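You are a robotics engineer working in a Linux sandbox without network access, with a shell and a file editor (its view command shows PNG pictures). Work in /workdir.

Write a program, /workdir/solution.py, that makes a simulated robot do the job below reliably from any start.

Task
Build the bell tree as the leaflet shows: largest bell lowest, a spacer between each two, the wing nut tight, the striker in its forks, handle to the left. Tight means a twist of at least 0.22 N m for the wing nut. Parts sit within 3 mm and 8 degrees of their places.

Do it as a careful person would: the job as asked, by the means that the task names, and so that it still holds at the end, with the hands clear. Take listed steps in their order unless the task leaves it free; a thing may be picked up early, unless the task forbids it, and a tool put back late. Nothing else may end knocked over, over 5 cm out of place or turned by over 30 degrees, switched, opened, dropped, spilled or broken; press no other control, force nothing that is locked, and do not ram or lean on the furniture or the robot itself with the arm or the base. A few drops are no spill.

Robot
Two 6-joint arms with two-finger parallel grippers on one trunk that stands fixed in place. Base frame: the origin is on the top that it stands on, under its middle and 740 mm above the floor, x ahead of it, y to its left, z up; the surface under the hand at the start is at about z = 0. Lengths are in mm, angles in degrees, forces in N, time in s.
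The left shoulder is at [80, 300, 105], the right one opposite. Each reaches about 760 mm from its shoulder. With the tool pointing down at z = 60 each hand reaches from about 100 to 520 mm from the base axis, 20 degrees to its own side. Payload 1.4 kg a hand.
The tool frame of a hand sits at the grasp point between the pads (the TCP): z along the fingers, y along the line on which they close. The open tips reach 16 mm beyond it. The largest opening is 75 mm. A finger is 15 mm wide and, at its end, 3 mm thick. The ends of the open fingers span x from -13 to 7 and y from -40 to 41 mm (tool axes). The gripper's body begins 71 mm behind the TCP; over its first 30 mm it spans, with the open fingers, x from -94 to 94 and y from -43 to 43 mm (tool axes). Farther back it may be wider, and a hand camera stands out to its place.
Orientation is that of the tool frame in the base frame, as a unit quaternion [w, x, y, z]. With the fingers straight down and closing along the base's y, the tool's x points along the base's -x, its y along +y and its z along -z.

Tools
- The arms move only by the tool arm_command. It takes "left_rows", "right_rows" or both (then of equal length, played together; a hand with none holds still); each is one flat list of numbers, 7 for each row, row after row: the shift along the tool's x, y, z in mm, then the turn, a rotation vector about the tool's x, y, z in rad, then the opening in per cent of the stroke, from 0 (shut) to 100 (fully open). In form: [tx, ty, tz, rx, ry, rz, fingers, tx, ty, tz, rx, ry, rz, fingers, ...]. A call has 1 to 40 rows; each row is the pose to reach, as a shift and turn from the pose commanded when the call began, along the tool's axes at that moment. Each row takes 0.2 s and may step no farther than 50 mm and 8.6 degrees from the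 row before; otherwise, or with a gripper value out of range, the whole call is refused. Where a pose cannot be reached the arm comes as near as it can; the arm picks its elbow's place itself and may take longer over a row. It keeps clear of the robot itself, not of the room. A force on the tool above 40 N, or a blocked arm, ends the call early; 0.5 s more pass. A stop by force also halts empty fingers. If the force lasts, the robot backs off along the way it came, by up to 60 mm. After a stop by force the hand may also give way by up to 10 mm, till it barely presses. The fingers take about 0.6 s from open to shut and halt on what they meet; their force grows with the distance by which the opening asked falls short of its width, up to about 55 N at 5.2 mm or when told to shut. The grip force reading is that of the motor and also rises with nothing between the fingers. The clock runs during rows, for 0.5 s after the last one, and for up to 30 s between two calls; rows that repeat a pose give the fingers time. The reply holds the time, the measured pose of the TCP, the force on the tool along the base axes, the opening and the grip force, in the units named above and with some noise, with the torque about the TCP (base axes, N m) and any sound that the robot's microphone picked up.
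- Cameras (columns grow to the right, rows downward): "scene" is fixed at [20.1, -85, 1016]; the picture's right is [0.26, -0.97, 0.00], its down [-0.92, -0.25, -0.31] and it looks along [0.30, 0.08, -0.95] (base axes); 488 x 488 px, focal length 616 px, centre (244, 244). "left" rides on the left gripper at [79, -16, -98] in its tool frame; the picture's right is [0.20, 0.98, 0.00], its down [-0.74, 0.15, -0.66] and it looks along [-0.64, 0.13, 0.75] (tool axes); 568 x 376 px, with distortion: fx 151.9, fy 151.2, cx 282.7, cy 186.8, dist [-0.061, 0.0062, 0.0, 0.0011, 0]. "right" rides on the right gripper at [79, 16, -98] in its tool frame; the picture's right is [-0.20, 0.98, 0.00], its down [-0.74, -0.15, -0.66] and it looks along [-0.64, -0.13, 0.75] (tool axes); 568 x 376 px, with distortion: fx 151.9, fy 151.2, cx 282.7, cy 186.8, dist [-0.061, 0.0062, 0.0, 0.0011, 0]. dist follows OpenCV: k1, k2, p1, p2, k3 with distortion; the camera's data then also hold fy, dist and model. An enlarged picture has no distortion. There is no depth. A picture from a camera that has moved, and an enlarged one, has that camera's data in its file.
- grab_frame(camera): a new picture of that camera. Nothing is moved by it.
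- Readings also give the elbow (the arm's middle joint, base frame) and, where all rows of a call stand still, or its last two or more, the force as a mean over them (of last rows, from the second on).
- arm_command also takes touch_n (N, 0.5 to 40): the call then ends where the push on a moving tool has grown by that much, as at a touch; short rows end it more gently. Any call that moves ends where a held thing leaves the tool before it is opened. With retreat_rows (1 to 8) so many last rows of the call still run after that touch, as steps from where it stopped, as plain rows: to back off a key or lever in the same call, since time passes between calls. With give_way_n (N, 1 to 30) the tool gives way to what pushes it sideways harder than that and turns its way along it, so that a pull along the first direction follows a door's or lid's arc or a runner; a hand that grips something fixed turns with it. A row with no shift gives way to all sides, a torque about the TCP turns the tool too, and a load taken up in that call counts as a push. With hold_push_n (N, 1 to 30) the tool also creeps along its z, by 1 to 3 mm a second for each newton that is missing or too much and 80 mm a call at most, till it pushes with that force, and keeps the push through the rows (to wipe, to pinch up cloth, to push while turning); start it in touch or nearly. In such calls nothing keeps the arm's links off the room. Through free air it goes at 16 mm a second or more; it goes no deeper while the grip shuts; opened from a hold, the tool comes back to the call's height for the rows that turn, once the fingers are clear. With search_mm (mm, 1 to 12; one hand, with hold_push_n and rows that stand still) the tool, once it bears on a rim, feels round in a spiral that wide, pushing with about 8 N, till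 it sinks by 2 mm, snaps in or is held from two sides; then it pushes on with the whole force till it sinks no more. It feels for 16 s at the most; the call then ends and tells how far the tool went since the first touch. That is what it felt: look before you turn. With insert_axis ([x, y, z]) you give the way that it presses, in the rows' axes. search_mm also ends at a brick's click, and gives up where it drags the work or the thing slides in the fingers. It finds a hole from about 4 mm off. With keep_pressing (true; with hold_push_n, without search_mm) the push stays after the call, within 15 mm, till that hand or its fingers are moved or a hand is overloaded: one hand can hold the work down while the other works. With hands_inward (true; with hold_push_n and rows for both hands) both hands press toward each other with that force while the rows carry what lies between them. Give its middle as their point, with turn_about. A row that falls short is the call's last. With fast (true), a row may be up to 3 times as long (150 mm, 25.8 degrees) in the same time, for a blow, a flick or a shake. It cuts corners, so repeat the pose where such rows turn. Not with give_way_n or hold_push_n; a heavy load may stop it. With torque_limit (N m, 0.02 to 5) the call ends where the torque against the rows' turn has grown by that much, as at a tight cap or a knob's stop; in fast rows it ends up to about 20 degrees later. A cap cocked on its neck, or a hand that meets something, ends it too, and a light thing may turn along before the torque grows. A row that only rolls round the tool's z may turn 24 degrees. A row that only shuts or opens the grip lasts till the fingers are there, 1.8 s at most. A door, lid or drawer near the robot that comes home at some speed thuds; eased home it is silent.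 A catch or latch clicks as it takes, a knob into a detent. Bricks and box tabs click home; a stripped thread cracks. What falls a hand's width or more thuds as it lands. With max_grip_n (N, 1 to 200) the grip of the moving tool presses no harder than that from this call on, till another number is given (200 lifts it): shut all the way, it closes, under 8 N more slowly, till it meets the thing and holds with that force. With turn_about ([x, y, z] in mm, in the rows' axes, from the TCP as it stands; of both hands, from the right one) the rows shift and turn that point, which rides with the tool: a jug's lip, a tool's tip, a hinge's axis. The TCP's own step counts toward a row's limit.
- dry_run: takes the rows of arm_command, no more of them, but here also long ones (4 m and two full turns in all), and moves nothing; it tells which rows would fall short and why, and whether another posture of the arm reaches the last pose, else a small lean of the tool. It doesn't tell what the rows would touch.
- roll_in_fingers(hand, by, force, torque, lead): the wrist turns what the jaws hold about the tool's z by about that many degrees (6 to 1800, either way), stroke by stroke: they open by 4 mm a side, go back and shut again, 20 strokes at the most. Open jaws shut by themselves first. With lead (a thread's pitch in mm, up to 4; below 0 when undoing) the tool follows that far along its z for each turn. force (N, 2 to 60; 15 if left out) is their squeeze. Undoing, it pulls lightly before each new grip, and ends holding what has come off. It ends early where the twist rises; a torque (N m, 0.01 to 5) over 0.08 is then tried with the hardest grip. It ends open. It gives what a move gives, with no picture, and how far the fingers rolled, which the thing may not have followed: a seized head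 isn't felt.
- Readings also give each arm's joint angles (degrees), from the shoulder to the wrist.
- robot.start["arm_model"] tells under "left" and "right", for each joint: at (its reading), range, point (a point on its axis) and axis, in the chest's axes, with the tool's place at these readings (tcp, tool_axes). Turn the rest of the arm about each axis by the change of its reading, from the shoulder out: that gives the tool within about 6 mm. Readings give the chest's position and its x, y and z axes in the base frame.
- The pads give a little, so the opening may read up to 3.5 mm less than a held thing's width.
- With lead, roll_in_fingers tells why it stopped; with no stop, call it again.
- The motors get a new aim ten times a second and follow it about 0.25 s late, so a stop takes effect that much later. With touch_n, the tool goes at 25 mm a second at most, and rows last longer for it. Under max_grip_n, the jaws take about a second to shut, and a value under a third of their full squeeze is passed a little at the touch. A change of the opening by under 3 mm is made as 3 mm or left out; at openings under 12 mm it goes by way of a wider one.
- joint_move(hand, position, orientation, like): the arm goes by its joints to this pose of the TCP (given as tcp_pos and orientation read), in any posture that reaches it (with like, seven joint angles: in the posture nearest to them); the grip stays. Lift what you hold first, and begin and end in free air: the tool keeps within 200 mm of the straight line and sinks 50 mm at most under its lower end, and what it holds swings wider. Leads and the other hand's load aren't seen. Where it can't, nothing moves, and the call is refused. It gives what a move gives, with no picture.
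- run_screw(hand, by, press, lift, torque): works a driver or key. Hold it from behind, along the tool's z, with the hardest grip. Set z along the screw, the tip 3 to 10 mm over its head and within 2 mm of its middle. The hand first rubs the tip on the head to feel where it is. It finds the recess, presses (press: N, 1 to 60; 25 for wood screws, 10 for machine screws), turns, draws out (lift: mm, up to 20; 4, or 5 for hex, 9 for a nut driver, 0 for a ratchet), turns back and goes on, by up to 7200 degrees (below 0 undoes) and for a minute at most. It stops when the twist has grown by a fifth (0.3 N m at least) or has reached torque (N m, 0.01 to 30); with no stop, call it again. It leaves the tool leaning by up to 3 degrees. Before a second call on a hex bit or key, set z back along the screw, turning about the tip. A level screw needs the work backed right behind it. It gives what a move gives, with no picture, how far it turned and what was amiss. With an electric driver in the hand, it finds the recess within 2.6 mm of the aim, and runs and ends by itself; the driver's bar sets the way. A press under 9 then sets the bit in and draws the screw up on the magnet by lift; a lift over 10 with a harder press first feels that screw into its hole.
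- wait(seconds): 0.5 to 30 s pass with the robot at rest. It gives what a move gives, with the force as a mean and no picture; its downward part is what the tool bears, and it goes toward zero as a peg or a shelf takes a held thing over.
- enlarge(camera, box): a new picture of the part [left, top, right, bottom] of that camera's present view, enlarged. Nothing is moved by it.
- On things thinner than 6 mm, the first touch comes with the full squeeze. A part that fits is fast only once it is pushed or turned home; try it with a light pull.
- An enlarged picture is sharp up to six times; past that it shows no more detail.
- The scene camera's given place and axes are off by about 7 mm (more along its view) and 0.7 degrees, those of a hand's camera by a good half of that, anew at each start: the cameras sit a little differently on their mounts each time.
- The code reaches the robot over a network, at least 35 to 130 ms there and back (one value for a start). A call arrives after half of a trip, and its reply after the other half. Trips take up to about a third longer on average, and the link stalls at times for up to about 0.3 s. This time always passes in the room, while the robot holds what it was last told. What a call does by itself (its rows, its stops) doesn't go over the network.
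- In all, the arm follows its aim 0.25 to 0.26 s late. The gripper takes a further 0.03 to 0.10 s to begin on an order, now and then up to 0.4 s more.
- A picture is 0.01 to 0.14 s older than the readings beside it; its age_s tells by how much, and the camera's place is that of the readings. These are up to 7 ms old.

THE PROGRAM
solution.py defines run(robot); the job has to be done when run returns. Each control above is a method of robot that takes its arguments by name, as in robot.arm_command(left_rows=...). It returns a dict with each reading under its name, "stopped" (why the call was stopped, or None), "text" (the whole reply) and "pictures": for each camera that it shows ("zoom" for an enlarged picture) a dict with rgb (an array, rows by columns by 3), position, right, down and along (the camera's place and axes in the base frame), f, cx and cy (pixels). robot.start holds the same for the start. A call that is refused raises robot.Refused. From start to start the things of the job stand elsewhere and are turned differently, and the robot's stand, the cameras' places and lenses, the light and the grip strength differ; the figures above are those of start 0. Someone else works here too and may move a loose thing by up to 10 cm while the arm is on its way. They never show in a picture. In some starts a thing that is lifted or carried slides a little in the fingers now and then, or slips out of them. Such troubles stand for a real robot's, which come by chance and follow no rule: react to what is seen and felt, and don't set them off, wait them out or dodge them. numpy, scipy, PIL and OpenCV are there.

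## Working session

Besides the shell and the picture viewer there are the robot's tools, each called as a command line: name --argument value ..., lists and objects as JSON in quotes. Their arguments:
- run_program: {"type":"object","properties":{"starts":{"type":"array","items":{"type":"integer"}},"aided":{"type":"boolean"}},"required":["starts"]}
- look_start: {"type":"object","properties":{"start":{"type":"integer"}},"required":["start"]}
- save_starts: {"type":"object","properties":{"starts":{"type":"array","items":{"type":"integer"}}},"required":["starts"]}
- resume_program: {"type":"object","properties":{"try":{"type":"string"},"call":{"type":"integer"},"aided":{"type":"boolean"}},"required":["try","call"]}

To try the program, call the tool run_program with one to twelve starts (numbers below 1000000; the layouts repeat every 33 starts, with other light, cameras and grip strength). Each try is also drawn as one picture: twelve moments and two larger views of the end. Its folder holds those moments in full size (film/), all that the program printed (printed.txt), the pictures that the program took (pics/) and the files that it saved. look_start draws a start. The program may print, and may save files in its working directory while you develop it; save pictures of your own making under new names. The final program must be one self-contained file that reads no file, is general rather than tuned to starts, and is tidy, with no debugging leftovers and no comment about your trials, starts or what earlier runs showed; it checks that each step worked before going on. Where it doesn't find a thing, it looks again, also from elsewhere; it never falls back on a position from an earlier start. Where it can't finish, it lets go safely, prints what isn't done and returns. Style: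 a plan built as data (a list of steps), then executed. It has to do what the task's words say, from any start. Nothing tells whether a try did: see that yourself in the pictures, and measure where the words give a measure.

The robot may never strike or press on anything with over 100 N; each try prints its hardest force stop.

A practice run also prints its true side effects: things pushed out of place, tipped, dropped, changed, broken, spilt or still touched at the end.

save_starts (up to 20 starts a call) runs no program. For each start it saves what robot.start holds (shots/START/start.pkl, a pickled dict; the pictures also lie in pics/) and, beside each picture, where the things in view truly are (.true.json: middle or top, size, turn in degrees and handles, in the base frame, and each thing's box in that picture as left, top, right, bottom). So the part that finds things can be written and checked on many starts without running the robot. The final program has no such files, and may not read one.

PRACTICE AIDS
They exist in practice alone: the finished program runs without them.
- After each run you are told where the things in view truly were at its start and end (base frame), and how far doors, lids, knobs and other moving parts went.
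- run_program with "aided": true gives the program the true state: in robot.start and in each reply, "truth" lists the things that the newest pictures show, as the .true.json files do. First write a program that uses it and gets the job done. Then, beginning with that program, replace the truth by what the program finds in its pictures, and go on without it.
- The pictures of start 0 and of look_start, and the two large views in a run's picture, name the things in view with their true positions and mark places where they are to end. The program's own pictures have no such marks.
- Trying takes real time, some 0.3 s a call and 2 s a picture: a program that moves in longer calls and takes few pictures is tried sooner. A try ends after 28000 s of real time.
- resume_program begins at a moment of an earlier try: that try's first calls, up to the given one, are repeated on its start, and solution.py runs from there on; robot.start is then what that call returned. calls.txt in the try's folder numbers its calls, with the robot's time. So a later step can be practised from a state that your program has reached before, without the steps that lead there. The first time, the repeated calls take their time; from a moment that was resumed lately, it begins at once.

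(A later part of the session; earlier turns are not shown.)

```bash
cd /workdir; cat -n src/i_bench.py | cut -c3-
```

```text
   1	
   2	
   3	# ---------------------------------------------------------------- the bench: what is where, and the way there
   4	
   5	KIT = [('bell', width) for width in BELL_WIDTHS] + [('spacer', 0)] * 5 + [('nut', 0), ('striker', 0)]
   6	ROD_TIP = ROD + Z * ROD_TOP
   7	STAND_MARKS = np.vstack([block((-85, 85), (-68, 68), [7]), block([0], [ROD[1]], (60, 120, ROD_TOP))])
   8	
   9	
  10	def adjust(sightings):
  11	    """Fit the arms' errors to their sightings (arm, readings, pose from the tool) of the stand.
  12	
  13	    Gives the errors by arm, the stand's pose and the worst misfit.
  14	    """
  15	    arms, mark = list(dict.fromkeys(arm for arm, _, _ in sightings)), ROD + Z * 120
  16	    homes = {arm: Pose([380, 290 * SIDE[arm.hand], 80], DOWN) for arm in arms}
  17	
  18	    def unpack(x):
  19	        return dict(zip(arms, np.split(x[3:], len(arms)))), Pose([*x[:2], 0], rot_z(x[2]))
  20	
  21	    def misses(x):
  22	        (errors, stand), out = unpack(x), []
  23	        for arm, q, seen in sightings:
  24	            found = true_pose(arm.hand, q, errors[arm]) @ seen
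  25	            out += [(found(mark) - stand(mark)) / 1.2, turn_of(found.R @ stand.R.T) / 0.3]
  26	        for arm, home in homes.items():
  27	            at_home = true_pose(arm.hand, joints_for(arm.hand, home), errors[arm])
  28	            out += [errors[arm] / ERROR_SIZES, (at_home.p - home.p) / 4]
  29	        return np.concatenate(out)
  30	
  31	    arm, q, seen = sightings[-1]
  32	    last = arm.place(q) @ seen
  33	    result = least_squares(misses, np.concatenate([last.p[:2], [last.yaw], *(arm.errors for arm in arms)]))
  34	    return *unpack(result.x), np.abs(result.fun[:6 * len(sightings)]).max()
  35	
  36	
  37	class Bench:
  38	    def __init__(self, robot):
  39	        self.robot = robot
  40	        self.arms = [Arm(robot, hand) for hand in SIDE]
  41	        self.posts = [p for arm in self.arms for p in (arm.pose.p, arm_base(arm.hand))]
  42	        self.table = np.zeros((0, 3))
  43	        self.leaflet, self.stand, self.parts, self.fitted = None, None, [], []
  44	        self.random = np.random.RandomState(0)
  45	
  46	    def other(self, arm):
  47	        return next(other for other in self.arms if other is not arm)
  48	
  49	    def solids(self, but=None, rod=True):
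  50	        solids = self.stand.solids(rod) if self.stand else [solid(Pose(), (400, 0), (900, 900), (0, ROD_TOP))]
  51	        solids += leaflet_solids(self.leaflet) if self.leaflet else []
  52	        return solids + [body for part in self.parts + self.fitted
  53	                         if part is not but and part not in self.stand.stack for body in part.solids()]
  54	
  55	    def fence(self):
  56	        """The outline of the table that was seen, and of a margin round the robot and the things of the job."""
  57	        margin = (np.array(self.posts)[:, None] + lathe([(120, 0)], 16)).reshape(-1, 3)
  58	        return cv2.convexHull(np.float32(np.vstack([margin, self.table]))[:, :2].copy())[:, 0]
  59	
  60	    def space(self, arm, opening=None, but=None, load=(), other=None, rod=True):
  61	        opening = max(arm.opening, arm.asked_opening) if opening is None else opening
  62	        return Space(arm, other or self.other(arm), self.solids(but, rod), self.fence(), opening, load)
  63	
  64	    @contextlib.contextmanager
  65	    def supposing(self, part, pose):
  66	        before, part.pose = part.pose, pose
  67	        yield
  68	        part.pose = before
  69	
  70	    def travel(self, arm, pose, within=None):
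  71	        pose = arm.within_reach(pose)
  72	        goal = arm.solve(pose)
  73	        load = carried(arm.held, arm.part.balls()) if arm.part else ()
  74	        space, route = self.space(arm, load=load), None
  75	        for margin in (22, 18, 14, 10) if joint_room(goal) > 0 else ():
  76	            route = route or space.route(goal, margin, self.random)
  77	        if route is None:
  78	            raise Trouble(f'the {arm.hand} arm finds no clear way')
  79	        if not arm.follow([q for q in route[:-1] for _ in range(2)] + route[-1:], hold=2):
  80	            raise Trouble(f'the {arm.hand} arm was stopped on its way')
  81	        if within:
  82	            arm.settle(pose, within)
  83	
  84	    def park(self, arm):
  85	        if not is_parked(arm):
  86	            self.travel(arm, parking(arm))
  87	
  88	    def look(self, arm, points, margin=1.15):
  89	        view = arm.look(points, margin)
  90	        return hide_robot(view, self.arms, view.depth(points).max())
  91	
  92	    def overview(self, arm):
  93	        return hide_robot(arm.picture(), self.arms)
  94	
  95	    def clarity(self, arm, sees, pose, points):
  96	        """How well the camera would show some points from a pose of the hand, from 0 to 1."""
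  97	        eye = pose(arm.mount.p)
  98	        distance = np.linalg.norm(points - eye, axis=1)
  99	        clear = sees(pose.inverse()(points)) & (eye[2] - points[:, 2] > 0.45 * distance * (points[:, 2] < 40))
 100	        if self.leaflet:
 101	            line = points[:, None] + (eye - points[:, None]) * np.array([0.1, 0.25, 0.45, 0.7])[:, None]
 102	            clear &= gaps_to(np.array(leaflet_solids(self.leaflet)), line).min((1, 2)) > 0
 103	        for part in self.stand.stack[::2]:
 104	            share = (part.pose.p[2] + 4 - points[:, 2:]) / (eye[2] - points[:, 2:])
 105	            crossing = points + share * (eye - points) - part.pose.p
 106	            clear &= (share[:, 0] < 0) | (np.linalg.norm(crossing, axis=1) > part.width / 2 + 3)
 107	        return clear * np.clip(1.6 - distance / 400, 0, 1)
 108	
 109	    def vantage(self, arm, points, weights=None, used=(), across=None):
 110	        """A pose from which the camera shows the points well and that is unlike those used, and its merit.
 111	
 112	        across is a direction along which the camera should not look.
 113	        """
 114	        weights = np.ones(len(points)) if weights is None else weights
 115	        weights = weights / weights.sum()
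 116	        space, sees, best = self.space(arm, other=parked(self.other(arm))), arm.sight(arm.opening), (None, 0.0)
 117	        for target in points[self.random.choice(len(points), 400, p=weights)]:
 118	            heading = bearing(target - arm_base(arm.hand)) + self.random.normal(0, 45)
 119	            back, aside, height, lean = self.random.uniform([-40, -60, 110, 0], [260, 60, 300, 45])
 120	            pose = Pose([*target[:2], height] - rot_z(heading) @ [back, aside, 0], aim(heading, lean))
 121	            q = arm.solve(pose)
 122	            if joint_room(q) > 4 and space.leeway(q) > (25 if arm.calibrated else 50):
 123	                novelty = min([size(q - before) for before in used] + [45]) / 45
 124	                merit = self.clarity(arm, sees, pose, points) @ weights * (0.5 + 0.5 * novelty)
 125	                merit *= 1 if across is None else 1 - (unit(pose(arm.mount.p) - points.mean(0)) @ across) ** 2
 126	                best = max(best, (pose, merit), key=lambda choice: choice[1])
 127	        return best
 128	
 129	    def view_from(self, arm, points, used, across=None):
 130	        pose, merit = self.vantage(arm, points, used=used, across=across)
 131	        if merit < 0.15:
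 132	            raise Trouble(f'the {arm.hand} camera gets no view of the stand')
 133	        self.park(self.other(arm))
 134	        self.travel(arm, pose)
 135	        used.append(arm.q)
 136	
 137	    def raise_hands(self):
 138	        for arm in self.arms:
 139	            if arm.pose.p[2] < 220:
 140	                path = arm.line(arm.pose, arm.pose.shifted(30 * Z)) or [arm.q]
 141	                arm.follow(path + [path[-1] - [0, 28, 0, 0, 0, 0]])
 142	            if not arm.follow([arm.solve(parking(arm))], hold=2):
 143	                raise Trouble(f'the {arm.hand} arm does not come up')
 144	            arm.grip(STROKE)
 145	
 146	    def find_leaflet(self, views):
 147	        """Set the leaflet's pose from pictures of the hands and a new one of the scene."""
 148	        shape = self.robot.start['pictures']['scene']['rgb'].shape
 149	        scene = self.robot.enlarge(camera='scene', box=[0, 0, *shape[1::-1]])['pictures']['zoom']
 150	        self.leaflet = guess_leaflet([hide_robot(View(scene), self.arms), *views]) or self.leaflet
 151	        self.posts += list(self.leaflet(block((-210, 210), [-20], [0]))) if self.leaflet else []
 152	
 153	    def fit_stand(self, arm, guesses, doubt):
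 154	        """The stand as an arm's camera shows it near one of some poses, or None."""
 155	        view = self.look(arm, np.vstack([pose(STAND_MARKS) for pose in guesses]), 1.1 + doubt / 100)
 156	        if arm.part:
 157	            hide_part(view, arm.load(), 4)
 158	        best = fit_far(view, self.stand or Stand(Pose()), guesses, doubt)
 159	        return best if min(best.support, best.evenness) > 0.66 and best.count > 60 and best.pose.tilt < 12 else None
 160	
 161	    def sight_stand(self, arm):
 162	        """The stand's pose as an arm sees it, where it was or anywhere in view; None if it is not seen."""
 163	        fit = None
 164	        for doubt in (10, 30) if arm.calibrated else (20, 60):
 165	            fit = fit or self.stand and self.fit_stand(arm, [self.stand.pose], doubt)
 166	        guess = None if fit else guess_stand(self.overview(arm))
 167	        if guess:
 168	            fit = self.fit_stand(arm, [guess @ Pose(R=rot_z(yaw)) for yaw in (-4, 4, 176, 184)], 20)
 169	        if not fit:
 170	            return None
 171	        self.stand = self.stand or Stand(Pose())
 172	        self.posts += list(fit.pose(STAND_MARKS[:4]))
 173	        return self.stand.note(fit.pose)
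 174	
 175	    def find_stand(self):
 176	        self.find_leaflet([self.overview(arm) for arm in self.arms])
 177	        for inward, arm in itertools.product((30, 0, 55, -12), self.arms):
 178	            pose = parking(arm).turned(rot_z(-inward * SIDE[arm.hand]), arm_base(arm.hand))
 179	            if self.space(arm).room_at(pose) > 30:
 180	                self.travel(arm, pose)
 181	                if self.leaflet is None:
 182	                    self.find_leaflet([self.overview(arm)])
 183	                found = self.sight_stand(arm)
 184	                if found:
 185	                    return
 186	                self.park(arm)
 187	        raise Trouble('the stand is not found')
 188	
 189	    def learn(self, sightings):
 190	        """Take on the arms' errors and the stand's pose from those of some sightings that agree, and give these.
 191	
 192	        One sighting that fits badly is left out; a gross misfit means that the stand was moved before the last.
 193	        """
 194	        misfit = adjust(sightings)[2]
 195	        if misfit > 15:
 196	            sightings = sightings[-1:]
 197	        elif misfit > 4:
 198	            sightings = min(itertools.combinations(sightings, len(sightings) - 1), key=lambda fewer: adjust(fewer)[2])
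 199	        errors, self.stand.pose, _ = adjust(sightings)
 200	        for arm in errors:
 201	            arm.errors = errors[arm]
 202	        return list(sightings)
 203	
 204	    def calibrate(self, arm):
 205	        """Learn where an arm's camera and fingers truly are, from its fingertips and five views of the stand."""
 206	        sightings, used, tips = [], [], False
 207	        while len(sightings) < 5 and len(used) < 11:
 208	            self.view_from(arm, self.stand.pose(STAND_MARKS), used)
 209	            tips = tips or arm.find_fingertips()
 210	            seen = tips and self.sight_stand(arm)
 211	            if seen:
 212	                sightings = self.learn(sightings + [(arm, arm.q, arm.pose.inverse() @ seen)])
 213	        arm.calibrated = len(sightings) >= 4
 214	        return sightings * arm.calibrated
 215	
 216	    def calibrate_arms(self):
 217	        sightings, places = [], []
 218	        for arm in sorted(self.arms, key=lambda arm: -size(arm_base(arm.hand) - self.stand.pose.p)):
 219	            with contextlib.suppress(Trouble):
 220	                sightings += self.calibrate(arm)
 221	                places += [self.stand.pose] * arm.calibrated
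 222	        if not places:
 223	            raise Trouble('neither camera shows the stand well enough')
 224	        if len(places) == 2 and pose_gap(*places) < 22 and adjust(sightings)[2] < 6:
 225	            self.learn(sightings)
 226	
 227	    def workers(self):
 228	        return [arm for arm in self.arms if arm.calibrated]
 229	
 230	    def inspect(self, arm, guesses, doubt):
 231	        """Which of some guessed parts an arm's camera shows, up to doubt mm from its place, or None."""
 232	        first = guesses[0]
 233	        around = block(*[(-doubt, doubt)] * 2, [0])
 234	        view = self.look(arm, (np.vstack([part.pose(part.points[::9]) for part in guesses])[:, None] + around).reshape(-1, 3))
 235	        distance = size(first.pose(first.middle) - view.pose.p)
 236	        for part in self.parts + self.fitted:
 237	            if size(part.pose.p - first.pose.p) > 25 and size(part.pose(part.middle) - view.pose.p) < distance:
 238	                view.hide(part.pose(part.points))
 239	        return recognise(view, guesses, doubt)
 240	
 241	    def sight_held(self, arm):
 242	        """Set a held part's pose in the hand by a picture; tells whether the picture shows it."""
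 243	        view = self.look(arm, arm.load().world(), 1.3)
 244	        view.pose = arm.mount
 245	        fit = refit_closely(view, arm.part.at(arm.held), (2.5, 0.5, 2.5, 1.5, 5, 1.5), arm.grasp.point)
 246	        if fit.support > 0.6:
 247	            arm.held = fit.pose
 248	        return fit.support > 0.6
 249	
 250	    def sight_near(self, arm, points):
 251	        """The stand's pose as an arm sees it from near by, with a close look at some points of it; or None."""
 252	        pose = self.stand.pose
 253	        views = [self.look(arm, pose(STAND_MARKS), 1.2), self.look(arm, pose(points), 1.4)]
 254	        for view in views if arm.part else []:
 255	            hide_part(view, arm.load(), 3)
 256	        fit = fit_near(views, self.stand)
 257	        return self.stand.note(fit.pose) if fit.support >= 0.62 and fit.count >= 50 else None
 258	
 259	    def sight_fitted(self, arm, part, places, slack, support=0.55):
 260	        """The pose at which an arm sees a part that should be near one of some places in the stand's frame; or None."""
 261	        points = np.vstack([place(part.points) for place in places])
 262	        stand = self.sight_near(arm, points) or self.sight_stand(arm)
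 263	        if stand is None:
 264	            return None
 265	        view = self.look(arm, stand(points), 1.3)
 266	        view.pose = stand.inverse() @ view.pose
 267	        if part.kind == 'striker' and view.pose.p[1] > FORK_Y:
 268	            for piece in self.stand.shape():
 269	                if piece.layer > 1:
 270	                    view.hide(piece.points)
 271	        plain = copy.copy(part)
 272	        plain.shape = [Piece(piece.points, 'any' if part.kind == 'bell' else piece.edge) for piece in part.shape if piece.layer == 0]
 273	        fit, place = max(((refit(view, plain.at(place), slack, part.middle), place) for place in places),
 274	                         key=lambda pair: pair[0].support)
 275	        near = size(fit.pose(part.middle) - place(part.middle)) < 1.5 * max(slack[:3]) + 0.5
 276	        return stand @ fit.pose if fit.support > support and fit.count > 20 and near else None
 277	
 278	    def missing(self):
 279	        kit = list(KIT)
 280	        for part in self.parts + self.fitted:
 281	            if (part.kind, part.width) in kit:
 282	                kit.remove((part.kind, part.width))
 283	        return kit
 284	
 285	    def scan(self, arm):
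 286	        """Add to the known parts the missing ones that an arm's camera shows."""
 287	        view = self.overview(arm)
 288	        self.table = np.vstack([self.table, table_points(view)])
 289	        for piece in self.stand.shape():
 290	            view.hide(self.stand.pose(piece.points), 3)
 291	        if self.leaflet:
 292	            view.hide(self.leaflet(LEAFLET_CORNERS), 1)
 293	        for kind in ('bell', 'striker', 'spacer', 'nut'):
 294	            for part in self.parts + self.fitted:
 295	                view.hide(part.pose(part.points), 3)
 296	            for guesses in guess_parts(view, kind)[:8 if kind != 'nut' else 4] if kind in dict(self.missing()) else []:
 297	                part = self.inspect(arm, guesses, 12) if kind in dict(self.missing()) else None
 298	                if part and all(size(part.pose(part.middle) - known.pose(known.middle)) > 17 for known in self.parts):
 299	                    self.parts = [known for known in self.parts if kind == 'spacer' or str(known) != str(part)] + [part]
 300	                    self.posts += [part.pose(end) for end in (part.points.min(0), part.points.max(0))]
 301	        return view
 302	
 303	    def survey(self, near=None, enough=None):
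 304	        """Look about from one place after another till no part is missing, beginning near a point."""
 305	        enough = enough or (lambda: not self.missing())
 306	        cells = block(np.arange(80, 800, 40), np.arange(-620, 540, 40), [0])
 307	        cells = cells[np.min([np.linalg.norm(cells - arm_base(hand), axis=1) for hand in SIDE], 0) < 760]
 308	        if self.leaflet:
 309	            local = self.leaflet.inverse()(cells)
 310	            cells = cells[local[:, 1] < np.where(np.abs(local[:, 0]) < 220, 0, 130)]
 311	        distance = np.linalg.norm(cells - (self.stand.pose.p if near is None else near), axis=1)
 312	        weights = np.exp(-(distance / (380 if near is None else 120)) ** 2) + 0.01
 313	        views, used = [], {arm: [] for arm in self.arms}
 314	        while not enough() and len(views) < 14:
 315	            arm, (pose, merit) = max(((arm, self.vantage(arm, cells, weights, used[arm])) for arm in self.workers()),
 316	                                     key=lambda choice: choice[1][1])
 317	            if pose is None:
 318	                break
 319	            self.park(self.other(arm))
 320	            self.travel(arm, pose)
 321	            used[arm].append(arm.q)
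 322	            views.append(self.scan(arm))
 323	            weights = weights * (1 - 0.92 * self.clarity(arm, arm.sight(arm.opening), arm.pose, cells))
 324	        return views
 325	
 326	    def find_parts(self):
 327	        self.find_leaflet(self.survey())
 328	
 329	
 330	def parking(arm):
 331	    return Pose(arm_base(arm.hand) + [210, 0, 165], aim(0, 30))
 332	
 333	
 334	def is_parked(arm):
 335	    return pose_gap(arm.pose, parking(arm)) < 40
 336	
 337	
 338	def parked(arm):
 339	    """The arm as it will stand when it is out of the way."""
 340	    ghost = copy.copy(arm)
 341	    ghost.q = arm.solve(parking(arm))
 342	    return ghost
 343	
 344	
 345	def fit_far(view, stand, guesses, doubt):
 346	    """Fit the stand by its plate first, and once more by all but its plate, whose shadow may mislead."""
 347	    def fit(pieces, pose, reaches):
 348	        return fit_outline([view], pieces, pose, [doubt] * 3 + [min(doubt / 6, 5)] * 3, anchor=20 * Z, reaches=reaches)
 349	
 350	    shape, fits = stand.shape(), []
 351	    for guess in guesses:
 352	        pose = slide_outline(view, shape[:1], guess, doubt * view.f / max(view.depth(guess.p), 100))
 353	        pose = fit([piece for piece in shape if piece.layer < 3], pose, (12, 8, 6, 4, 3)).pose
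 354	        fits.append(fit(shape, pose, (6, 4, 3, 2, 2)))
 355	        fits.append(fit(shape, fit(shape[1:], fits[-1].pose, (8, 5, 3)).pose, (3, 2, 2)))
 356	    return max(fits, key=lambda fit: fit.evenness * fit.count)
 357	
 358	
 359	def fit_near(views, stand):
 360	    pose, shape = stand.pose, stand.shape()
 361	    slack, anchor = (6, 6, 6, 0.7, 0.7, 2), ROD + 90 * Z
 362	    start = slide_outline(views[0], shape, pose, 12 * views[0].f / size(pose(anchor) - views[0].pose.p))
 363	    rough = fit_outline(views[:1], shape, Pose(start(anchor) - pose.R @ anchor, pose.R), slack, pose, anchor, (9, 6, 4, 3))
 364	    return fit_outline(views, shape, rough.pose, slack, pose, anchor, (8, 5, 3, 2, 2))
 365	
 366	
 367	def hide_part(view, part, margin=2):
 368	    for piece in part.shape:
 369	        view.hide(part.pose(piece.points), margin)
 370	
 371	
 372	def coarse_copy(view, part):
 373	    span = size(np.ptp(view.project(part.world()), axis=0))
 374	    return view.shrunk(max(span / (110 if part.kind in ('nut', 'spacer') else 250), 1))
 375	
 376	
 377	def refit(view, part, slack, anchor):
 378	    """Fit a part that is known to be near its pose."""
 379	    rough = fit_outline([coarse_copy(view, part)], part.shape, part.pose, slack, anchor=anchor, reaches=(12, 8, 5, 3, 2.5))
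 380	    return fit_outline([view], part.shape, rough.pose, slack, part.pose, anchor, reaches=(5, 3, 2, 2))
 381	
 382	
 383	def refit_closely(view, part, slack, anchor):
 384	    """Refit a part that the hand is at.
 385	
 386	    The nut mirrors many false edges: its fit is begun at several turns and distances, and is half believed in distance.
 387	    """
 388	    def best(poses):
 389	        return max((refit(view, part.at(pose), slack, anchor) for pose in poses), key=lambda fit: fit.support)
 390	
 391	    if part.kind != 'nut':
 392	        return refit(view, part, slack, anchor)
 393	    ray = unit(part.pose(anchor) - view.pose.p)
 394	    turned = best(part.pose @ Pose(R=rot_z(yaw)) for yaw in (0, 7, -7, 14, -14))
 395	    fit = best(turned.pose.shifted(farther * ray) for farther in (0, 3, -3))
 396	    fit.pose = fit.pose.shifted(ray * (ray @ (part.pose(anchor) - fit.pose(anchor))) / 2)
 397	    return fit
 398	
 399	
 400	def fit_resting(view, coarse, part, doubt):
 401	    """Fit a part that rests on the table up to doubt mm from its place, first in a coarser copy of the view."""
 402	    middle, eye = part.pose(part.middle), view.pose.p
 403	    outer = [piece for piece in part.shape if piece.layer == 0]
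 404	    start, reaches = part.pose, (4, 3, 2)
 405	    if doubt:
 406	        slid = slide_outline(coarse, outer, part.pose, doubt * coarse.f / view.depth(middle))(part.middle)
 407	        start = part.pose.shifted(eye + (slid - eye) * (middle - eye)[2] / min((slid - eye)[2], -1.0) - middle)
 408	        reaches = (14, 9, 6, 4, 2.5)
 409	    rough = fit_outline([coarse], part.shape, start, resting_slack(part), anchor=part.middle, reaches=reaches)
 410	    return fit_outline([view], part.shape, rough.pose, resting_slack(part), start, part.middle, reaches=(5, 3, 2, 2))
 411	
 412	
 413	def resting_slack(part):
 414	    tilt = 0.7 if part.upright else 3.0
 415	    return 8, 8, 4, tilt, tilt, 0.01 if part.upright and part.kind in ('bell', 'spacer') else 15.0
 416	
 417	
 418	def recognise(view, guesses, doubt):
 419	    """The guessed part whose outline a picture shows best, at its fitted pose; None if it shows none."""
 420	    first, known = guesses[0], len(guesses) == 1
 421	    coarse = coarse_copy(view, first)
 422	    if known:
 423	        guesses = [first.at(first.pose.shifted(height * Z)) for height in (0, 6, -6)]
 424	    nuts = guess_nut(view, first.pose(first.middle), doubt + 6) if first.kind == 'nut' else []
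 425	    best, best_merit = None, 0.0
 426	    for part in nuts + guesses:
 427	        fit = fit_resting(view, coarse, part, 0 if part in nuts else doubt)
 428	        whole = view.within(view.project(fit.pose(part.points))).mean()
 429	        pieces = [fit.shares.get(piece, 0) for piece in part.shape if piece.layer == 0][:1 if part.kind == 'bell' else 3]
 430	        lifted = abs(fit.pose(part.middle)[2] - part.pose(part.middle)[2])
 431	        if known and part.kind == 'striker':
 432	            whole, pieces, lifted = min(whole / 0.4, 1), sorted(pieces)[1:], lifted / 2
 433	        merit = (fit.support + np.mean(pieces)) / 2 * min(fit.count / 25, 1) * whole - lifted / 80
 434	        if merit > best_merit:
 435	            best, best_merit = part.at(fit.pose), merit
 436	        if merit > 0.9:
 437	            break
 438	    if best_merit < 0.66:
 439	        return None
 440	    return best.at(best.pose @ Pose(R=rot_z(180))) if best.kind == 'nut' and best.pose.R[:, 0] @ first.pose.R[:, 0] < 0 else best
```

```bash
cd /workdir; cat -n src/j_ways.py | cut -c4-
```

```text
  1	# ---------------------------------------------------------------- ways to take a part and to bring it somewhere
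  2	
  3	HOVER = 45.0
  4	WIDE = 62.0
  5	PLAIN, TIGHT_STYLES = (0, 0), [(0, 5), (14, 0), (23, 0), (14, 5), (32, 0)]  # a grasp's bank, and how far it stays short
  6	NUT_START = 174.0
  7	STRIKER_PLACE = np.array([-7.5, FORK_Y, FORK_FLOOR + 3])
  8	PAD = np.array([(x, 0, z) for z in np.arange(-8, 16.1, 0.5) for x in np.linspace(5, -6.1 - 0.89 * (16 - z), 24)])
  9	
 10	
 11	def pinch(point, depth, heading, lean):
 12	    """The tool's pose with a point between the middles of the pads, and their lowest corner depth mm under it."""
 13	    R = aim(heading, lean)
 14	    pad = PAD @ R.T
 15	    chord = pad[np.abs(pad[:, 2] - pad[:, 2].min() - depth) < 0.5]
 16	    return Pose(point - (chord.min(0) + chord.max(0)) / 2, R)
 17	
 18	
 19	def heading_of(tool):
 20	    return bearing(tool.R[:, 1]) - 90
 21	
 22	
 23	class Grasp:
 24	    """A way for an arm to take a part: by a point of it where it has some width, at a turn from its own direction.
 25	
 26	    In a tight place the hand is banked to one side or stays a little short of the point, and comes along its fingers.
 27	    Such a grasp, like that by the tips of the nut's wings, is only good enough to move the part to a better place.
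 28	    """
 29	
 30	    def __init__(self, arm, point, depth, width, turned, lean, bank, short):
 31	        self.arm, self.point, self.depth, self.width = arm, point, depth, width
 32	        self.turned, self.lean, self.bank, self.short = turned, lean, bank, short
 33	        self.opening = width + (12 if bank else 19)
 34	        self.good = width < 40 and not bank and not short
 35	
 36	    def pose(self, part, height=0.0):
 37	        """The tool's pose at the part, or at a height on the way to it."""
 38	        heading = self.turned + (part.pose.yaw if part.upright else bearing(part.pose.R[:, 2]))
 39	        forward = rot_z(heading) @ X
 40	        point = part.pose(self.point) + self.short * forward
 41	        tool = pinch(point, self.depth, heading, self.lean).turned(turn(self.bank * forward), point)
 42	        way_up = -tool.R[:, 2] if self.bank or self.short else Z
 43	        return tool.shifted(0.4 * self.width * abs(sin(self.bank)) * Z + height * way_up)
 44	
 45	    def held(self, part):
 46	        return self.pose(part).inverse() @ part.pose
 47	
 48	
 49	def all_grasps(arm, part, bank, short):
 50	    turns, leans = (0, 180), (-34, -24, -12, 0, 15, 25, 30, 35, 40, 45, 50, 55)
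 51	    if part.kind == 'striker':
 52	        holds, leans = [(x * X, 5.5, 15 if x < -45 else 5) for x in (-76, -58, 0, 15, 62)], (-25, -10, 5, 20, 35)
 53	    elif not part.upright:
 54	        above = part.pose(16.5 * Z)[2] - part.world()[:, 2].min()
 55	        holds, leans = [(16.5 * Z, above - 1, 42) if part.kind == 'nut' else (5 * Z, 5, 19)], (-40, -32, -15, 15, 34, 42)
 56	    elif part.kind == 'nut':
 57	        holds = [(5.5 * Z, 3.5, 2 * HUB_RADIUS)]
 58	    else:
 59	        holds, turns = [((part.neck + 4.5) * Z, 3, 2 * SPACER_RADIUS)], range(0, 360, 10)
 60	    leans = [lean for lean in leans if not short or part.upright and lean < 0]
 61	    return [Grasp(arm, *hold, *angles, short) for hold in holds for angles in itertools.product(turns, leans, {bank, -bank})]
 62	
 63	
 64	def on_rod(stand, part, held, heading, height):
 65	    """The tool's pose, at a heading, with the part that it holds round the rod and its seat at a height."""
 66	    tool = Pose(ROD + Z * (height - part.seat)) @ held.inverse()
 67	    return stand @ tool.turned(rot_z(heading - stand.yaw - heading_of(tool)), ROD)
 68	
 69	
 70	def in_forks(stand, held, roll, above=0.0):
 71	    return stand @ Pose(STRIKER_PLACE + above * Z, rot_x(roll)) @ held.inverse()
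 72	
 73	
 74	def tilt_at(lean, held):
 75	    """The tilt of a held part when the hand has some lean."""
 76	    return Pose(R=aim(0, lean) @ held.R).tilt
 77	
 78	
 79	def ease(space, poses, least=5.0):
 80	    """How well an arm can take some poses, by the room and by the joints' freedom; None where it cannot."""
 81	    room, spare = 14.0, 18.0
 82	    for pose in poses:
 83	        room = min(room, space.room_at(pose, 2.5 if space.arm.part else 5))
 84	        if room < least:
 85	            return None
 86	        spare = min(spare, joint_room(space.arm.solve(pose)))
 87	    return room + 0.5 * spare
 88	
 89	
 90	def best_of(choices):
 91	    """The best of some (merit, choice), leaving out those without a merit; (None, None) if none is left."""
 92	    return max((pair for pair in choices if pair[0] is not None), key=lambda pair: pair[0], default=(None, None))
 93	
 94	
 95	def longest_run(values, good):
 96	    runs = [list(run) for passes, run in itertools.groupby(values, good) if passes]
 97	    return max(runs, key=len, default=[])
 98	
 99	
100	class Planner:
101	    """Chooses grasps and places by the room that the arms have. Nothing moves here."""
102	
103	    def __init__(self, bench):
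104	        self.bench = bench
105	        self.failures = []
106	
107	    def space(self, arm, opening, **options):
108	        """An arm's room. A hand that already holds a part may use up the allowance for its sitting askew."""
109	        space = self.bench.space(arm, opening, other=parked(self.bench.other(arm)), **options)
110	        space.hand[:, 3] -= 3 * bool(arm.part)
111	        return space
112	
113	    def headings(self, arm, step):
114	        outward = bearing(self.bench.stand.pose(ROD) - arm_base(arm.hand))
115	        return outward + step * np.arange(-(100 // step), 100 // step + 1)
116	
117	    def failed_at(self, pose):
118	        """How often something has failed with the hand at about this pose."""
119	        return sum(np.exp(-(pose_gap(pose, failure) / 30) ** 2) for failure in self.failures)
120	
121	    def grasps(self, part, style=PLAIN):
122	        """The grasps for which there is room and that have not failed twice, with their merits, the best first."""
123	        found, others, spaces = [], np.array(self.bench.solids(but=part)), {}
124	        for grasp in (grasp for arm in self.bench.workers() for grasp in all_grasps(arm, part, *style)):
125	            arm, pose, hover = grasp.arm, grasp.pose(part), grasp.pose(part, HOVER)
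126	            if (arm, grasp.opening) not in spaces:
127	                spaces[arm, grasp.opening] = self.space(arm, grasp.opening, but=part)
128	            space = spaces[arm, grasp.opening]
129	            merit = ease(space, [pose, hover, grasp.pose(part, HOVER / 2)])
130	            failed = merit and self.failed_at(pose)
131	            if merit and failed < 1.5:
132	                sight = np.linspace(hover(arm.mount.p), part.pose(grasp.point), 9)
133	                merit += min(gaps_to(others, sight).min(), 8) + min(space.berth(pose), space.berth(hover), 20) - 20
134	                merit -= max(size(pose.p - arm_base(arm.hand)) - 450, 0) / 50 + 8 * failed
135	                found.append((merit, grasp))
136	        return sorted(found, key=lambda pair: -pair[0])
137	
138	    def accepted(self, grasp, part, margin=4.0):
139	        """Whether the arm will go to a grasp, with a margin; it is asked where the hand comes near the robot itself."""
140	        arm, berth = grasp.arm, self.space(grasp.arm, grasp.opening).berth
141	        for pose in (grasp.pose(part, height) for height in (-margin / 2, HOVER / 2, HOVER)):
142	            inward = unit(np.array([berth(pose.shifted(-axis)) - berth(pose.shifted(axis)) for axis in (X, Y, Z)]))
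143	            if berth(pose) < 30 and arm.refuses(pose.shifted(margin * inward), is_parked(self.bench.other(arm))):
144	                return False
145	        return True
146	
147	    def rod_way(self, arm, part, held, opening):
148	        """The merit and (heading, drop) of the best way to let a held part down the rod."""
149	        stand = self.bench.stand
150	        tight, roomy = self.space(arm, opening - 19, but=part), self.space(arm, opening, but=part, rod=False)
151	
152	        def poses(heading, drop):
153	            heights = stand.level() + drop, ROD_TOP + part.seat + 22, (stand.level() + ROD_TOP) / 2
154	            return [on_rod(stand.pose, part, held, heading, height) for height in heights]
155	
156	        headings = self.headings(arm, 10)
157	        for drop in (3, 6, 10, 15, 20, 26, 32, 39, 46):
158	            merit, heading = best_of((ease(roomy, poses(heading, drop)), heading) for heading in headings
159	                                     if tight.room_at(poses(heading, drop)[0], 1) > 4.5)
160	            if merit is not None:
161	                return merit - 0.3 * drop, (heading, drop)
162	        return None, None
163	
164	    def nut_way(self, arm, part, held, opening):
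165	        """The merit and (first heading, last heading) of the best way to start a held nut on the thread."""
166	        space, stand = self.space(arm, opening, but=part, rod=False), self.bench.stand.pose
167	        arc = longest_run(self.headings(arm, 10), lambda heading: ease(
168	            space, [on_rod(stand, part, held, heading, height) for height in (NUT_START - 8, ROD_TOP + 22)]))
169	        return (min(len(arc), 11) * 2.0, (arc[-1], max(arc[0], arc[-1] - 120))) if len(arc) > 5 else (None, None)
170	
171	    def fork_way(self, arm, part, held, opening):
172	        """The merit and the roll of the best way to lay the held striker in its forks, if it can be with an edge up."""
173	        space, stand = self.space(arm, opening - 9, but=part), self.bench.stand.pose
174	        heights = 0, 20, HOVER + (0 if arm.part else 8)
175	        ways = [(ease(space, [in_forks(stand, held, roll, above) for above in heights]), roll) for roll in range(-50, 51, 10)]
176	        return best_of((merit and merit - 15 * (abs(roll) != 30), roll) for merit, roll in ways)
177	
178	    def sliding_way(self, part):
179	        """The best grasp at the striker that lies in its forks, and the hand's roll for it; or None."""
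180	        ways = [(grasp, *self.fork_way(arm, part, grasp.held(part.at(Pose())), grasp.opening))
181	                for arm in self.bench.workers() for grasp in all_grasps(arm, part, *PLAIN)]
182	        return best_of((merit and merit + (grasp.width > 10), (grasp, roll)) for grasp, merit, roll in ways)[1]
183	
184	    def way(self, arm, part, held, opening):
185	        return {'nut': self.nut_way, 'striker': self.fork_way}.get(part.kind, self.rod_way)(arm, part, held, opening)
186	
187	    def direct(self, part, known):
188	        """The merit and the best grasp with which a part can go straight to its place; known keeps the ways."""
189	        choices = []
190	        for merit, grasp in self.grasps(part) if part.upright else []:
191	            key = grasp.arm, grasp.lean, grasp.point[0], grasp.turned * (part.kind == 'striker')
192	            if key not in known:
193	                known[key] = self.way(grasp.arm, part, grasp.held(part), grasp.opening)[0]
194	            choices += [(merit + known[key], grasp)] if known[key] else []
195	        choices.sort(key=lambda choice: -choice[0])
196	        return next((choice for choice in choices if self.accepted(choice[1], part)), (None, None))
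197	
198	    def free_spots(self, part):
199	        """Free spots of the table, those first that are handy to the arm that is nearest to the stand."""
200	        bench = self.bench
201	        spots = block(np.arange(180, 620, 30), np.arange(-480, 481, 30), [10])
202	        room = gaps_to(np.array(bench.solids(but=part) + ROBOT_SOLIDS), spots).min(1) - max(part.width, 40) / 2
203	        foot = min((arm_base(arm.hand) for arm in bench.workers()), key=lambda foot: size(foot - bench.stand.pose(ROD)))
204	        merit = (np.minimum(room, 50) - np.abs(np.linalg.norm((spots - foot)[:, :2], axis=1) - 330) / 3
205	                 - np.linalg.norm(spots - part.pose.p, axis=1) / 10)
206	        usable = (room > 18) & (inside_by(bench.fence(), spots[:, :2]) > 135)
207	        return spots[usable][np.argsort(-merit[usable])]
208	
209	    def table_ways(self, arm, part, held, opening):
210	        """The tool's poses at which a held part can be set down, with the part as it will then rest.
211	
212	        A part that lay on its side is laid down so again if the hand cannot lean far enough to right it.
213	        """
214	        space, spots = self.space(arm, opening, but=part, load=carried(held, part.balls())), self.free_spots(part)[:60:2]
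215	        for tilt, slack in [(0, 0)] if part.upright else [(0, 27), (86, 8)]:
216	            leans = sorted(range(-42, 56, 2), key=lambda lean: abs(tilt_at(lean, held) - tilt))
217	            leans = [lean for lean in leans if abs(tilt_at(lean, held) - tilt) < slack][::2] if slack else leans[:1]
218	            for spot, aside in itertools.product(spots, (0, 45, -45, 90, -90)):
219	                for lean in leans:
220	                    R = aim(bearing(spot - arm_base(arm.hand)) + aside, lean) @ held.R
221	                    tool = part.resting(spot, R).pose @ held.inverse()
222	                    tool = tool.shifted(max(1.5 - tool(PAD)[:, 2].min(), 0) * Z)
223	                    if ease(space, [tool, tool.shifted(HOVER * Z)], 8) and space.berth(tool) > 20 and self.failed_at(tool) < 0.2:
224	                        yield tool, part.resting(spot, R if tilt else swing(R[:, 2], Z) @ R)
225	                        break
226	
227	    def table_way(self, arm, part, held, opening, known):
228	        """Where to set a held part down so that it can then go straight to its place, or at least be righted."""
229	        for tool, resting in itertools.islice(self.table_ways(arm, part, held, opening), 25):
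230	            with self.bench.supposing(part, resting.pose):
231	                if self.direct(part, known)[1] if part.upright else any(abs(grasp.lean) > 30 for _, grasp in self.grasps(part)):
232	                    return tool, resting
233	        return None
234	
235	    def detour(self, part, known, style):
236	        """A grasp with which a part can be set down where it can be taken better, or None."""
237	        tried, choices = set(), self.grasps(part, style)
238	        if not part.upright:
239	            choices.sort(key=lambda choice: min(tilt_at(lean, choice[1].held(part)) for lean in (-42, 46)) - choice[0])
240	        for _, grasp in choices:
241	            key = grasp.arm, grasp.lean, grasp.bank, grasp.point[0], grasp.turned * (part.kind == 'striker' or not part.upright)
242	            if key not in tried and len(tried) < 12 and self.accepted(grasp, part):
243	                tried.add(key)
244	                if self.table_way(grasp.arm, part, grasp.held(part), grasp.opening, known):
245	                    return grasp
246	        return None
247	
248	    def drag_way(self, part):
249	        """An arm, its pose with a fingertip in the bore of a far part, and a shift that draws the part nearer; or None.
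250	
251	        The hand lies low and is rolled, which lifts its camera off the table.
252	        """
253	        ways, bore, others = [], part.pose(part.top * Z), np.array(self.bench.solids(but=part))
254	        least = min(max(part.width, 20) / 2 + 4, gaps_to(others, part.pose(10 * Z)).min() - 1)
255	        for arm in self.bench.workers():
256	            space, outward = self.space(arm, WIDE, but=part), bearing(bore - arm_base(arm.hand))
257	            for aside, lean, roll in itertools.product(range(-30, 31, 10), range(50, 81, 5), (-80, -65, -45, 45, 65, 80)):
258	                R, along = aim(outward + aside, lean) @ rot_z(roll), rot_z(outward + aside) @ X
259	                corners = np.vstack([finger_section(WIDE, side, TIP[2]) for side in (1, -1)]) @ R.T
260	                tool = Pose(bore + 3 * along - corners[corners[:, 2].argmin()], R)
261	                shifts = np.outer(range(-10, -91, -10), along)
262	                free = np.cumprod(gaps_to(others, part.pose(10 * Z) + shifts).min(1) > least).sum()
263	                if free > 2:
264	                    shift = shifts[free - 1]
265	                    merit = ease(space, [tool.shifted(by) for by in (15 * Z, -8 * Z, shift - 8 * Z)], 4)
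266	                    ways.append((merit and merit + 2 * free - lean / 2 - 8 * self.failed_at(tool), (arm, tool, shift)))
267	        return best_of(ways)[1]
268	
269	    def turning_way(self, part):
270	        """The arm, its lean and its range of headings that give the longest strokes at the nut."""
271	        ways, nut = [], self.bench.stand.pose(ROD + Z * (THREAD_FOOT + 8))
272	        for arm, lean in itertools.product(self.bench.workers(), (25, 30, 35, 40, 45, 50)):
273	            space = self.space(arm, WIDE, but=part, rod=False)
274	            arc = longest_run(self.headings(arm, 4), lambda heading: ease(
275	                space, [pinch(nut + Z * rise, 5, heading, lean) for rise in (0, 8)], 8))
276	            if arc:
277	                ways.append((min(arc[-1] - arc[0], 116) - abs(lean - 30) / 4, (arm, lean, arc[0], arc[-1])))
278	        return best_of(ways)[1]
```

```bash
cd /workdir; cat -n src/k_job.py | cut -c4- | sed -n 1,260p
```

```text
  1	# ---------------------------------------------------------------- handling the parts
  2	
  3	FEELS = [(0, 0), (-1.2, 0), (1.5, 0), (-0.5, 1.6), (-0.5, -1.6), (-3, 0), (3, 0), (0, 0), (-2, 1), (2, -1), (-2, -1), (2, 1),
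  4	         (-4.5, 0), (4.5, 0)]
  5	ROD_END = block((-15, 15), (-15, 15), (-45, 25)) + ROD_TIP
  6	FORKS = block((-95, 80), (FORK_Y - 12, FORK_Y + 12), (PLATE[2], FORK_TOP))
  7	GENTLE, FIRM = 12, 200  # N
  8	TIGHT = 0.3  # N m beyond the twist of the running nut
  9	NUT_HOLDS = {22.5: 15.0, 90.0: 41.0, 157.5: 15.0}  # the widths across flats of the hub and across the wings
 10	NUT_SLACK, STRIKER_SLACK = (0.5, 0.5, 3, 2, 2, 15), (5, 1, 0.7, 15, 0.5, 1)
 11	STRIKER_PLACES = [Pose(STRIKER_PLACE + along * X, rot_x(roll)) for along in (0, 4, -4, 8, -8) for roll in (30, 0)]
 12	
 13	
 14	def nut_places(height):
 15	    return [Pose(ROD + Z * height, rot_z(yaw)) for yaw in range(0, 180, 20)]
 16	
 17	
 18	def seat_at(stand, arm):
 19	    """Where the seat of the part that an arm holds is, in the stand's axes from the foot of the rod."""
 20	    return stand.inverse()(arm.load().pose(arm.part.seat * Z)) - ROD
 21	
 22	
 23	def next_hold(yaw, high):
 24	    """The highest heading at which the hand can take the nut, and its turn from the wings' direction."""
 25	    return max((high + 4 - (high + 4 - yaw - turned) % 180, turned) for turned in NUT_HOLDS)
 26	
 27	
 28	class Job:
 29	    def __init__(self, robot):
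 30	        self.bench = Bench(robot)
 31	        self.planner = Planner(self.bench)
 32	        self.last_seen = None
 33	        self.unchecked = self.doubtful = None
 34	        self.nut = self.striker = None
 35	        self.running_twists = [0.1]
 36	
 37	    def holder(self):
 38	        return next((arm for arm in self.bench.arms if arm.part), None)
 39	
 40	    def loose(self, kind, width):
 41	        return [part for part in self.bench.parts if (part.kind, part.width) == (kind, width)]
 42	
 43	    def move(self, arm, goal, **options):
 44	        if not arm.go(goal, **options):
 45	            raise Trouble(f'the {arm.hand} hand was stopped')
 46	        if arm.part and not arm.holds():
 47	            raise Trouble(f'the {arm.part} slipped')
 48	
 49	    def withdraw(self, arm, goal, **options):
 50	        self.move(arm, arm.within_reach(goal), **options)
 51	
 52	    def release(self, arm, opening):
 53	        part = arm.load()
 54	        arm.part = None
 55	        arm.grip(opening)
 56	        arm.friction.doubt(0.5)
 57	        return part
 58	
 59	    def fetch(self, kind, width):
 60	        """Get a part into a hand so that it can go to its place; gives the arm and the way."""
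 61	        for _ in range(12):
 62	            arm = self.holder()
 63	            if arm is None:
 64	                self.pick(kind, width)
 65	                continue
 66	            way = self.planner.way(arm, arm.part, arm.held, arm.grasp.opening)[1] if arm.grasp.good else None
 67	            if way is not None:
 68	                return arm, way
 69	            self.put_down(arm)
 70	        raise Trouble(f'no hand gets a good hold of the {kind}')
 71	
 72	    def pick(self, kind, width):
 73	        """Take a part of some kind, or do what has to be done before that."""
 74	        def all_found():
 75	            return (kind, width) not in self.bench.missing()
 76	
 77	        if not all_found():
 78	            self.bench.survey(self.last_seen, all_found)
 79	        self.unchecked, self.doubtful = None if all_found() else self.doubtful, None
 80	        parts, known = self.loose(kind, width), {}
 81	        if self.unchecked or not parts:
 82	            raise Trouble(f'the {kind} is not found')
 83	        ways = [(part, *self.planner.direct(part, known)) for part in parts]
 84	        choice = best_of((merit, (part, grasp)) for part, merit, grasp in ways)[1]
 85	        if choice:
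 86	            return self.take(*choice)
 87	        for style, part in itertools.product((PLAIN, *TIGHT_STYLES), parts):
 88	            far = min(size(part.pose.p - arm_base(hand)) for hand in SIDE) > 520
 89	            grasp = None if far and style != PLAIN else self.planner.detour(part, known, style)
 90	            if grasp:
 91	                return self.take(part, grasp)
 92	            way = far and style == PLAIN and kind in ('bell', 'spacer') and self.planner.drag_way(part)
 93	            if way:
 94	                return self.drag(part, *way)
 95	        self.planner.failures.clear()
 96	        self.lose(parts[0])
 97	        self.clear_hands()
 98	        raise Trouble(f'no hand can get at the {parts[0]}')
 99	
100	    def lose(self, part):
101	        """Give up what is known of a loose part, so that it is sought anew."""
102	        self.bench.parts.remove(part)
103	        self.last_seen = part.pose.p
104	
105	    def confirm(self, arm, part):
106	        """Look at a loose part from near by; tells whether it is about where it was thought to be."""
107	        seen = self.bench.inspect(arm, [part], 16)
108	        if seen is None:
109	            self.lose(part)
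110	            return False
111	        before, part.pose = part.pose, seen.pose
112	        return size(seen.pose(part.middle) - before(part.middle)) < 14 and size(turn_of(seen.pose.R @ before.R.T)) < 12
113	
114	    def take(self, part, grasp):
115	        bench, arm = self.bench, grasp.arm
116	        bench.park(bench.other(arm))
117	        self.planner.failures.append(grasp.pose(part))
118	        if not self.planner.accepted(grasp, part):
119	            return
120	        arm.asked_opening = grasp.opening
121	        bench.travel(arm, grasp.pose(part, HOVER), within=3)
122	        if not self.confirm(arm, part) or not self.planner.accepted(grasp, part, 0):
123	            return
124	        for height in (HOVER / 2, 6):
125	            self.move(arm, grasp.pose(part, height), within=2.5)
126	            fit = refit_closely(bench.look(arm, part.world(), 1.4), part, resting_slack(part), grasp.point)
127	            if fit.support < 0.5:
128	                raise Trouble(f'the {part} is no longer where it was')
129	            part.pose = fit.pose
130	        self.move(arm, grasp.pose(part), within=1.0, free=False)
131	        arm.grasp, before = grasp, arm.pose
132	        if pose_gap(before, grasp.pose(part)) > 5:
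133	            raise Trouble(f'the {arm.hand} hand does not get to the {part}')
134	        if pose_gap(before, grasp.pose(part)) > 2:
135	            arm.relax()
136	        arm.grip(0, max_grip_n=FIRM if grasp.good else GENTLE)
137	        if not arm.holds():
138	            raise Trouble(f'the fingers missed the {part}')
139	        held = before.inverse() @ part.pose
140	        arm.part, arm.held = part, held.shifted(-held(grasp.point)[1] * Y)
141	        bench.parts.remove(part)
142	        arm.friction.doubt(0.5)
143	        self.withdraw(arm, grasp.pose(part, HOVER))
144	        bench.sight_held(arm)
145	        self.planner.failures.pop()
146	
147	    def bear_down(self, arm, pose):
148	        """Lower the hand to a pose, and a little below, till it bears on something."""
149	        for depth in (6, 12, 18, 24):
150	            self.move(arm, pose.shifted(-depth * Z), pace=8, free=False)
151	            if arm.pose(TIP)[2] - pose(TIP)[2] + depth > 4:
152	                break
153	
154	    def put_down(self, arm):
155	        bench, part = self.bench, arm.part
156	        way = self.planner.table_way(arm, part, arm.held, arm.grasp.opening, {})
157	        way = way or next(self.planner.table_ways(arm, part, arm.held, arm.grasp.opening), None)
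158	        if way is None:
159	            raise Trouble(f'there is no place to set the {part} down')
160	        tool, resting = way
161	        self.planner.failures.append(tool)
162	        bench.travel(arm, tool.shifted(HOVER * Z))
163	        self.move(arm, tool.shifted(12 * Z), within=2)
164	        if pose_gap(arm.pose, tool.shifted(12 * Z)) > 10:
165	            raise Trouble(f'the {part} does not come down to the table')
166	        self.planner.failures.pop()
167	        if part.upright or arm.load().pose.tilt < 20:
168	            self.bear_down(arm, tool)
169	        else:
170	            self.move(arm, tool.shifted(Z), within=1.0, free=False)
171	        arm.relax()
172	        part = self.release(arm, arm.grasp.opening)
173	        part.pose = part.resting(part.pose(part.middle), resting.pose.R).pose
174	        bench.parts.append(part)
175	        self.withdraw(arm, tool.shifted(HOVER * Z))
176	        self.confirm(arm, part)
177	
178	    def drag(self, part, arm, tool, shift):
179	        """Draw a round part that lies too far off for a grasp nearer, with a fingertip pressed into its bore."""
180	        bench, offset = self.bench, tool.shifted(-part.pose.p)
181	        bench.park(bench.other(arm))
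182	        self.planner.failures.append(tool)
183	        arm.asked_opening = WIDE
184	        bench.travel(arm, tool.shifted(30 * Z), within=3)
185	        for height in (12, 4):
186	            if not self.confirm(arm, part) or joint_room(arm.solve(offset.shifted(part.pose.p + height * Z))) < 1:
187	                return
188	            self.move(arm, offset.shifted(part.pose.p + height * Z), within=1.5)
189	        tool = offset.shifted(part.pose.p)
190	        for by in (-12 * Z, shift - 12 * Z):
191	            self.move(arm, tool.shifted(by), pace=6, free=False)
192	        arm.relax()
193	        part.pose = part.pose.shifted((arm.pose.p - tool.p) * [1, 1, 0] - 4 * unit(shift))
194	        self.withdraw(arm, arm.pose.shifted(30 * Z))
195	        self.confirm(arm, part)
196	
197	    def find_again(self, arm):
198	        """Look for the stand from farther off."""
199	        used = []
200	        for _ in range(4):
201	            self.bench.view_from(arm, self.bench.stand.pose(STAND_MARKS), used)
202	            if self.bench.sight_stand(arm):
203	                return
204	        raise Trouble('the stand is not found')
205	
206	    def approach(self, arm, hover, points):
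207	        """Bring the hand to a pose that depends on the stand's, and give the stand's pose as seen from there."""
208	        bench = self.bench
209	        bench.park(bench.other(arm))
210	        bench.travel(arm, hover(bench.stand.pose), within=3)
211	        if arm.part:
212	            bench.sight_held(arm)
213	        seen = bench.sight_near(arm, points)
214	        if seen is None:
215	            self.find_again(arm)
216	            raise Trouble('the stand was not where it had been')
217	        return seen
218	
219	    def feel_tip(self, arm, stand, heading, aside):
220	        """Line the held part up by sight with a point beside the rod's axis, and press it lightly down.
221	
222	        Gives the stand's pose as last seen, and the height that the part has come to.
223	        """
224	        aside = rot_z(heading) @ [*aside, 0]
225	        for _ in range(4):
226	            self.move(arm, on_rod(stand.shifted(aside), arm.part, arm.held, heading, ROD_TOP + 4), within=0.8)
227	            stand = self.bench.sight_near(arm, ROD_END) or stand
228	            if size(seat_at(stand.shifted(aside), arm)[:2]) < 0.9 + size(aside) / 4:
229	                break
230	        self.move(arm, on_rod(stand.shifted(aside), arm.part, arm.held, heading, ROD_TOP - 10), pace=4, free=False)
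231	        return stand, seat_at(stand, arm)[2]
232	
233	    def enter(self, arm, heading):
234	        """Set the held part on the rod's tip; gives the stand's pose as seen from there."""
235	        part, sunk = arm.part, ROD_TOP - 5.5
236	        stand = self.approach(arm, lambda stand: on_rod(stand, part, arm.held, heading, ROD_TOP + part.seat + 22), ROD_END)
237	        if part.kind == 'nut':
238	            stand, tip = self.feel_tip(arm, stand, heading, (0, 5))
239	            sunk = tip - 2.2
240	        for aside in FEELS:
241	            stand, height = self.feel_tip(arm, stand, heading, aside)
242	            if height < sunk:
243	                return stand
244	        arm.grasp.good = False
245	        raise Trouble(f'the {part} does not go on the rod')
246	
247	    def wobble(self, arm, stand, heading):
248	        """Rock the held part once round the rod under a light push, so that an edge that has caught comes free."""
249	        height, forward = seat_at(stand, arm)[2] - 6, rot_z(heading) @ X
250	        centred, poses = on_rod(stand, arm.part, arm.held, heading, height), []
251	        for angle in range(0, 400, 30):
252	            out = 3 * rot_z(heading + angle) @ X
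253	            poses.append(centred.turned(turn(np.cross(Z, out + forward)), stand(ROD + Z * height)).shifted(out - forward))
254	        arm.follow([q for q in map(arm.solve, poses) if joint_room(q) > 0], free=False)
255	
256	    def lead_down(self, arm, stand, heading, end):
257	        """Lead the held part down the rod by stretches, to a height."""
258	        catches = 0
259	        while catches < 4:
260	            height = max(seat_at(stand, arm)[2] - 24, end)
```

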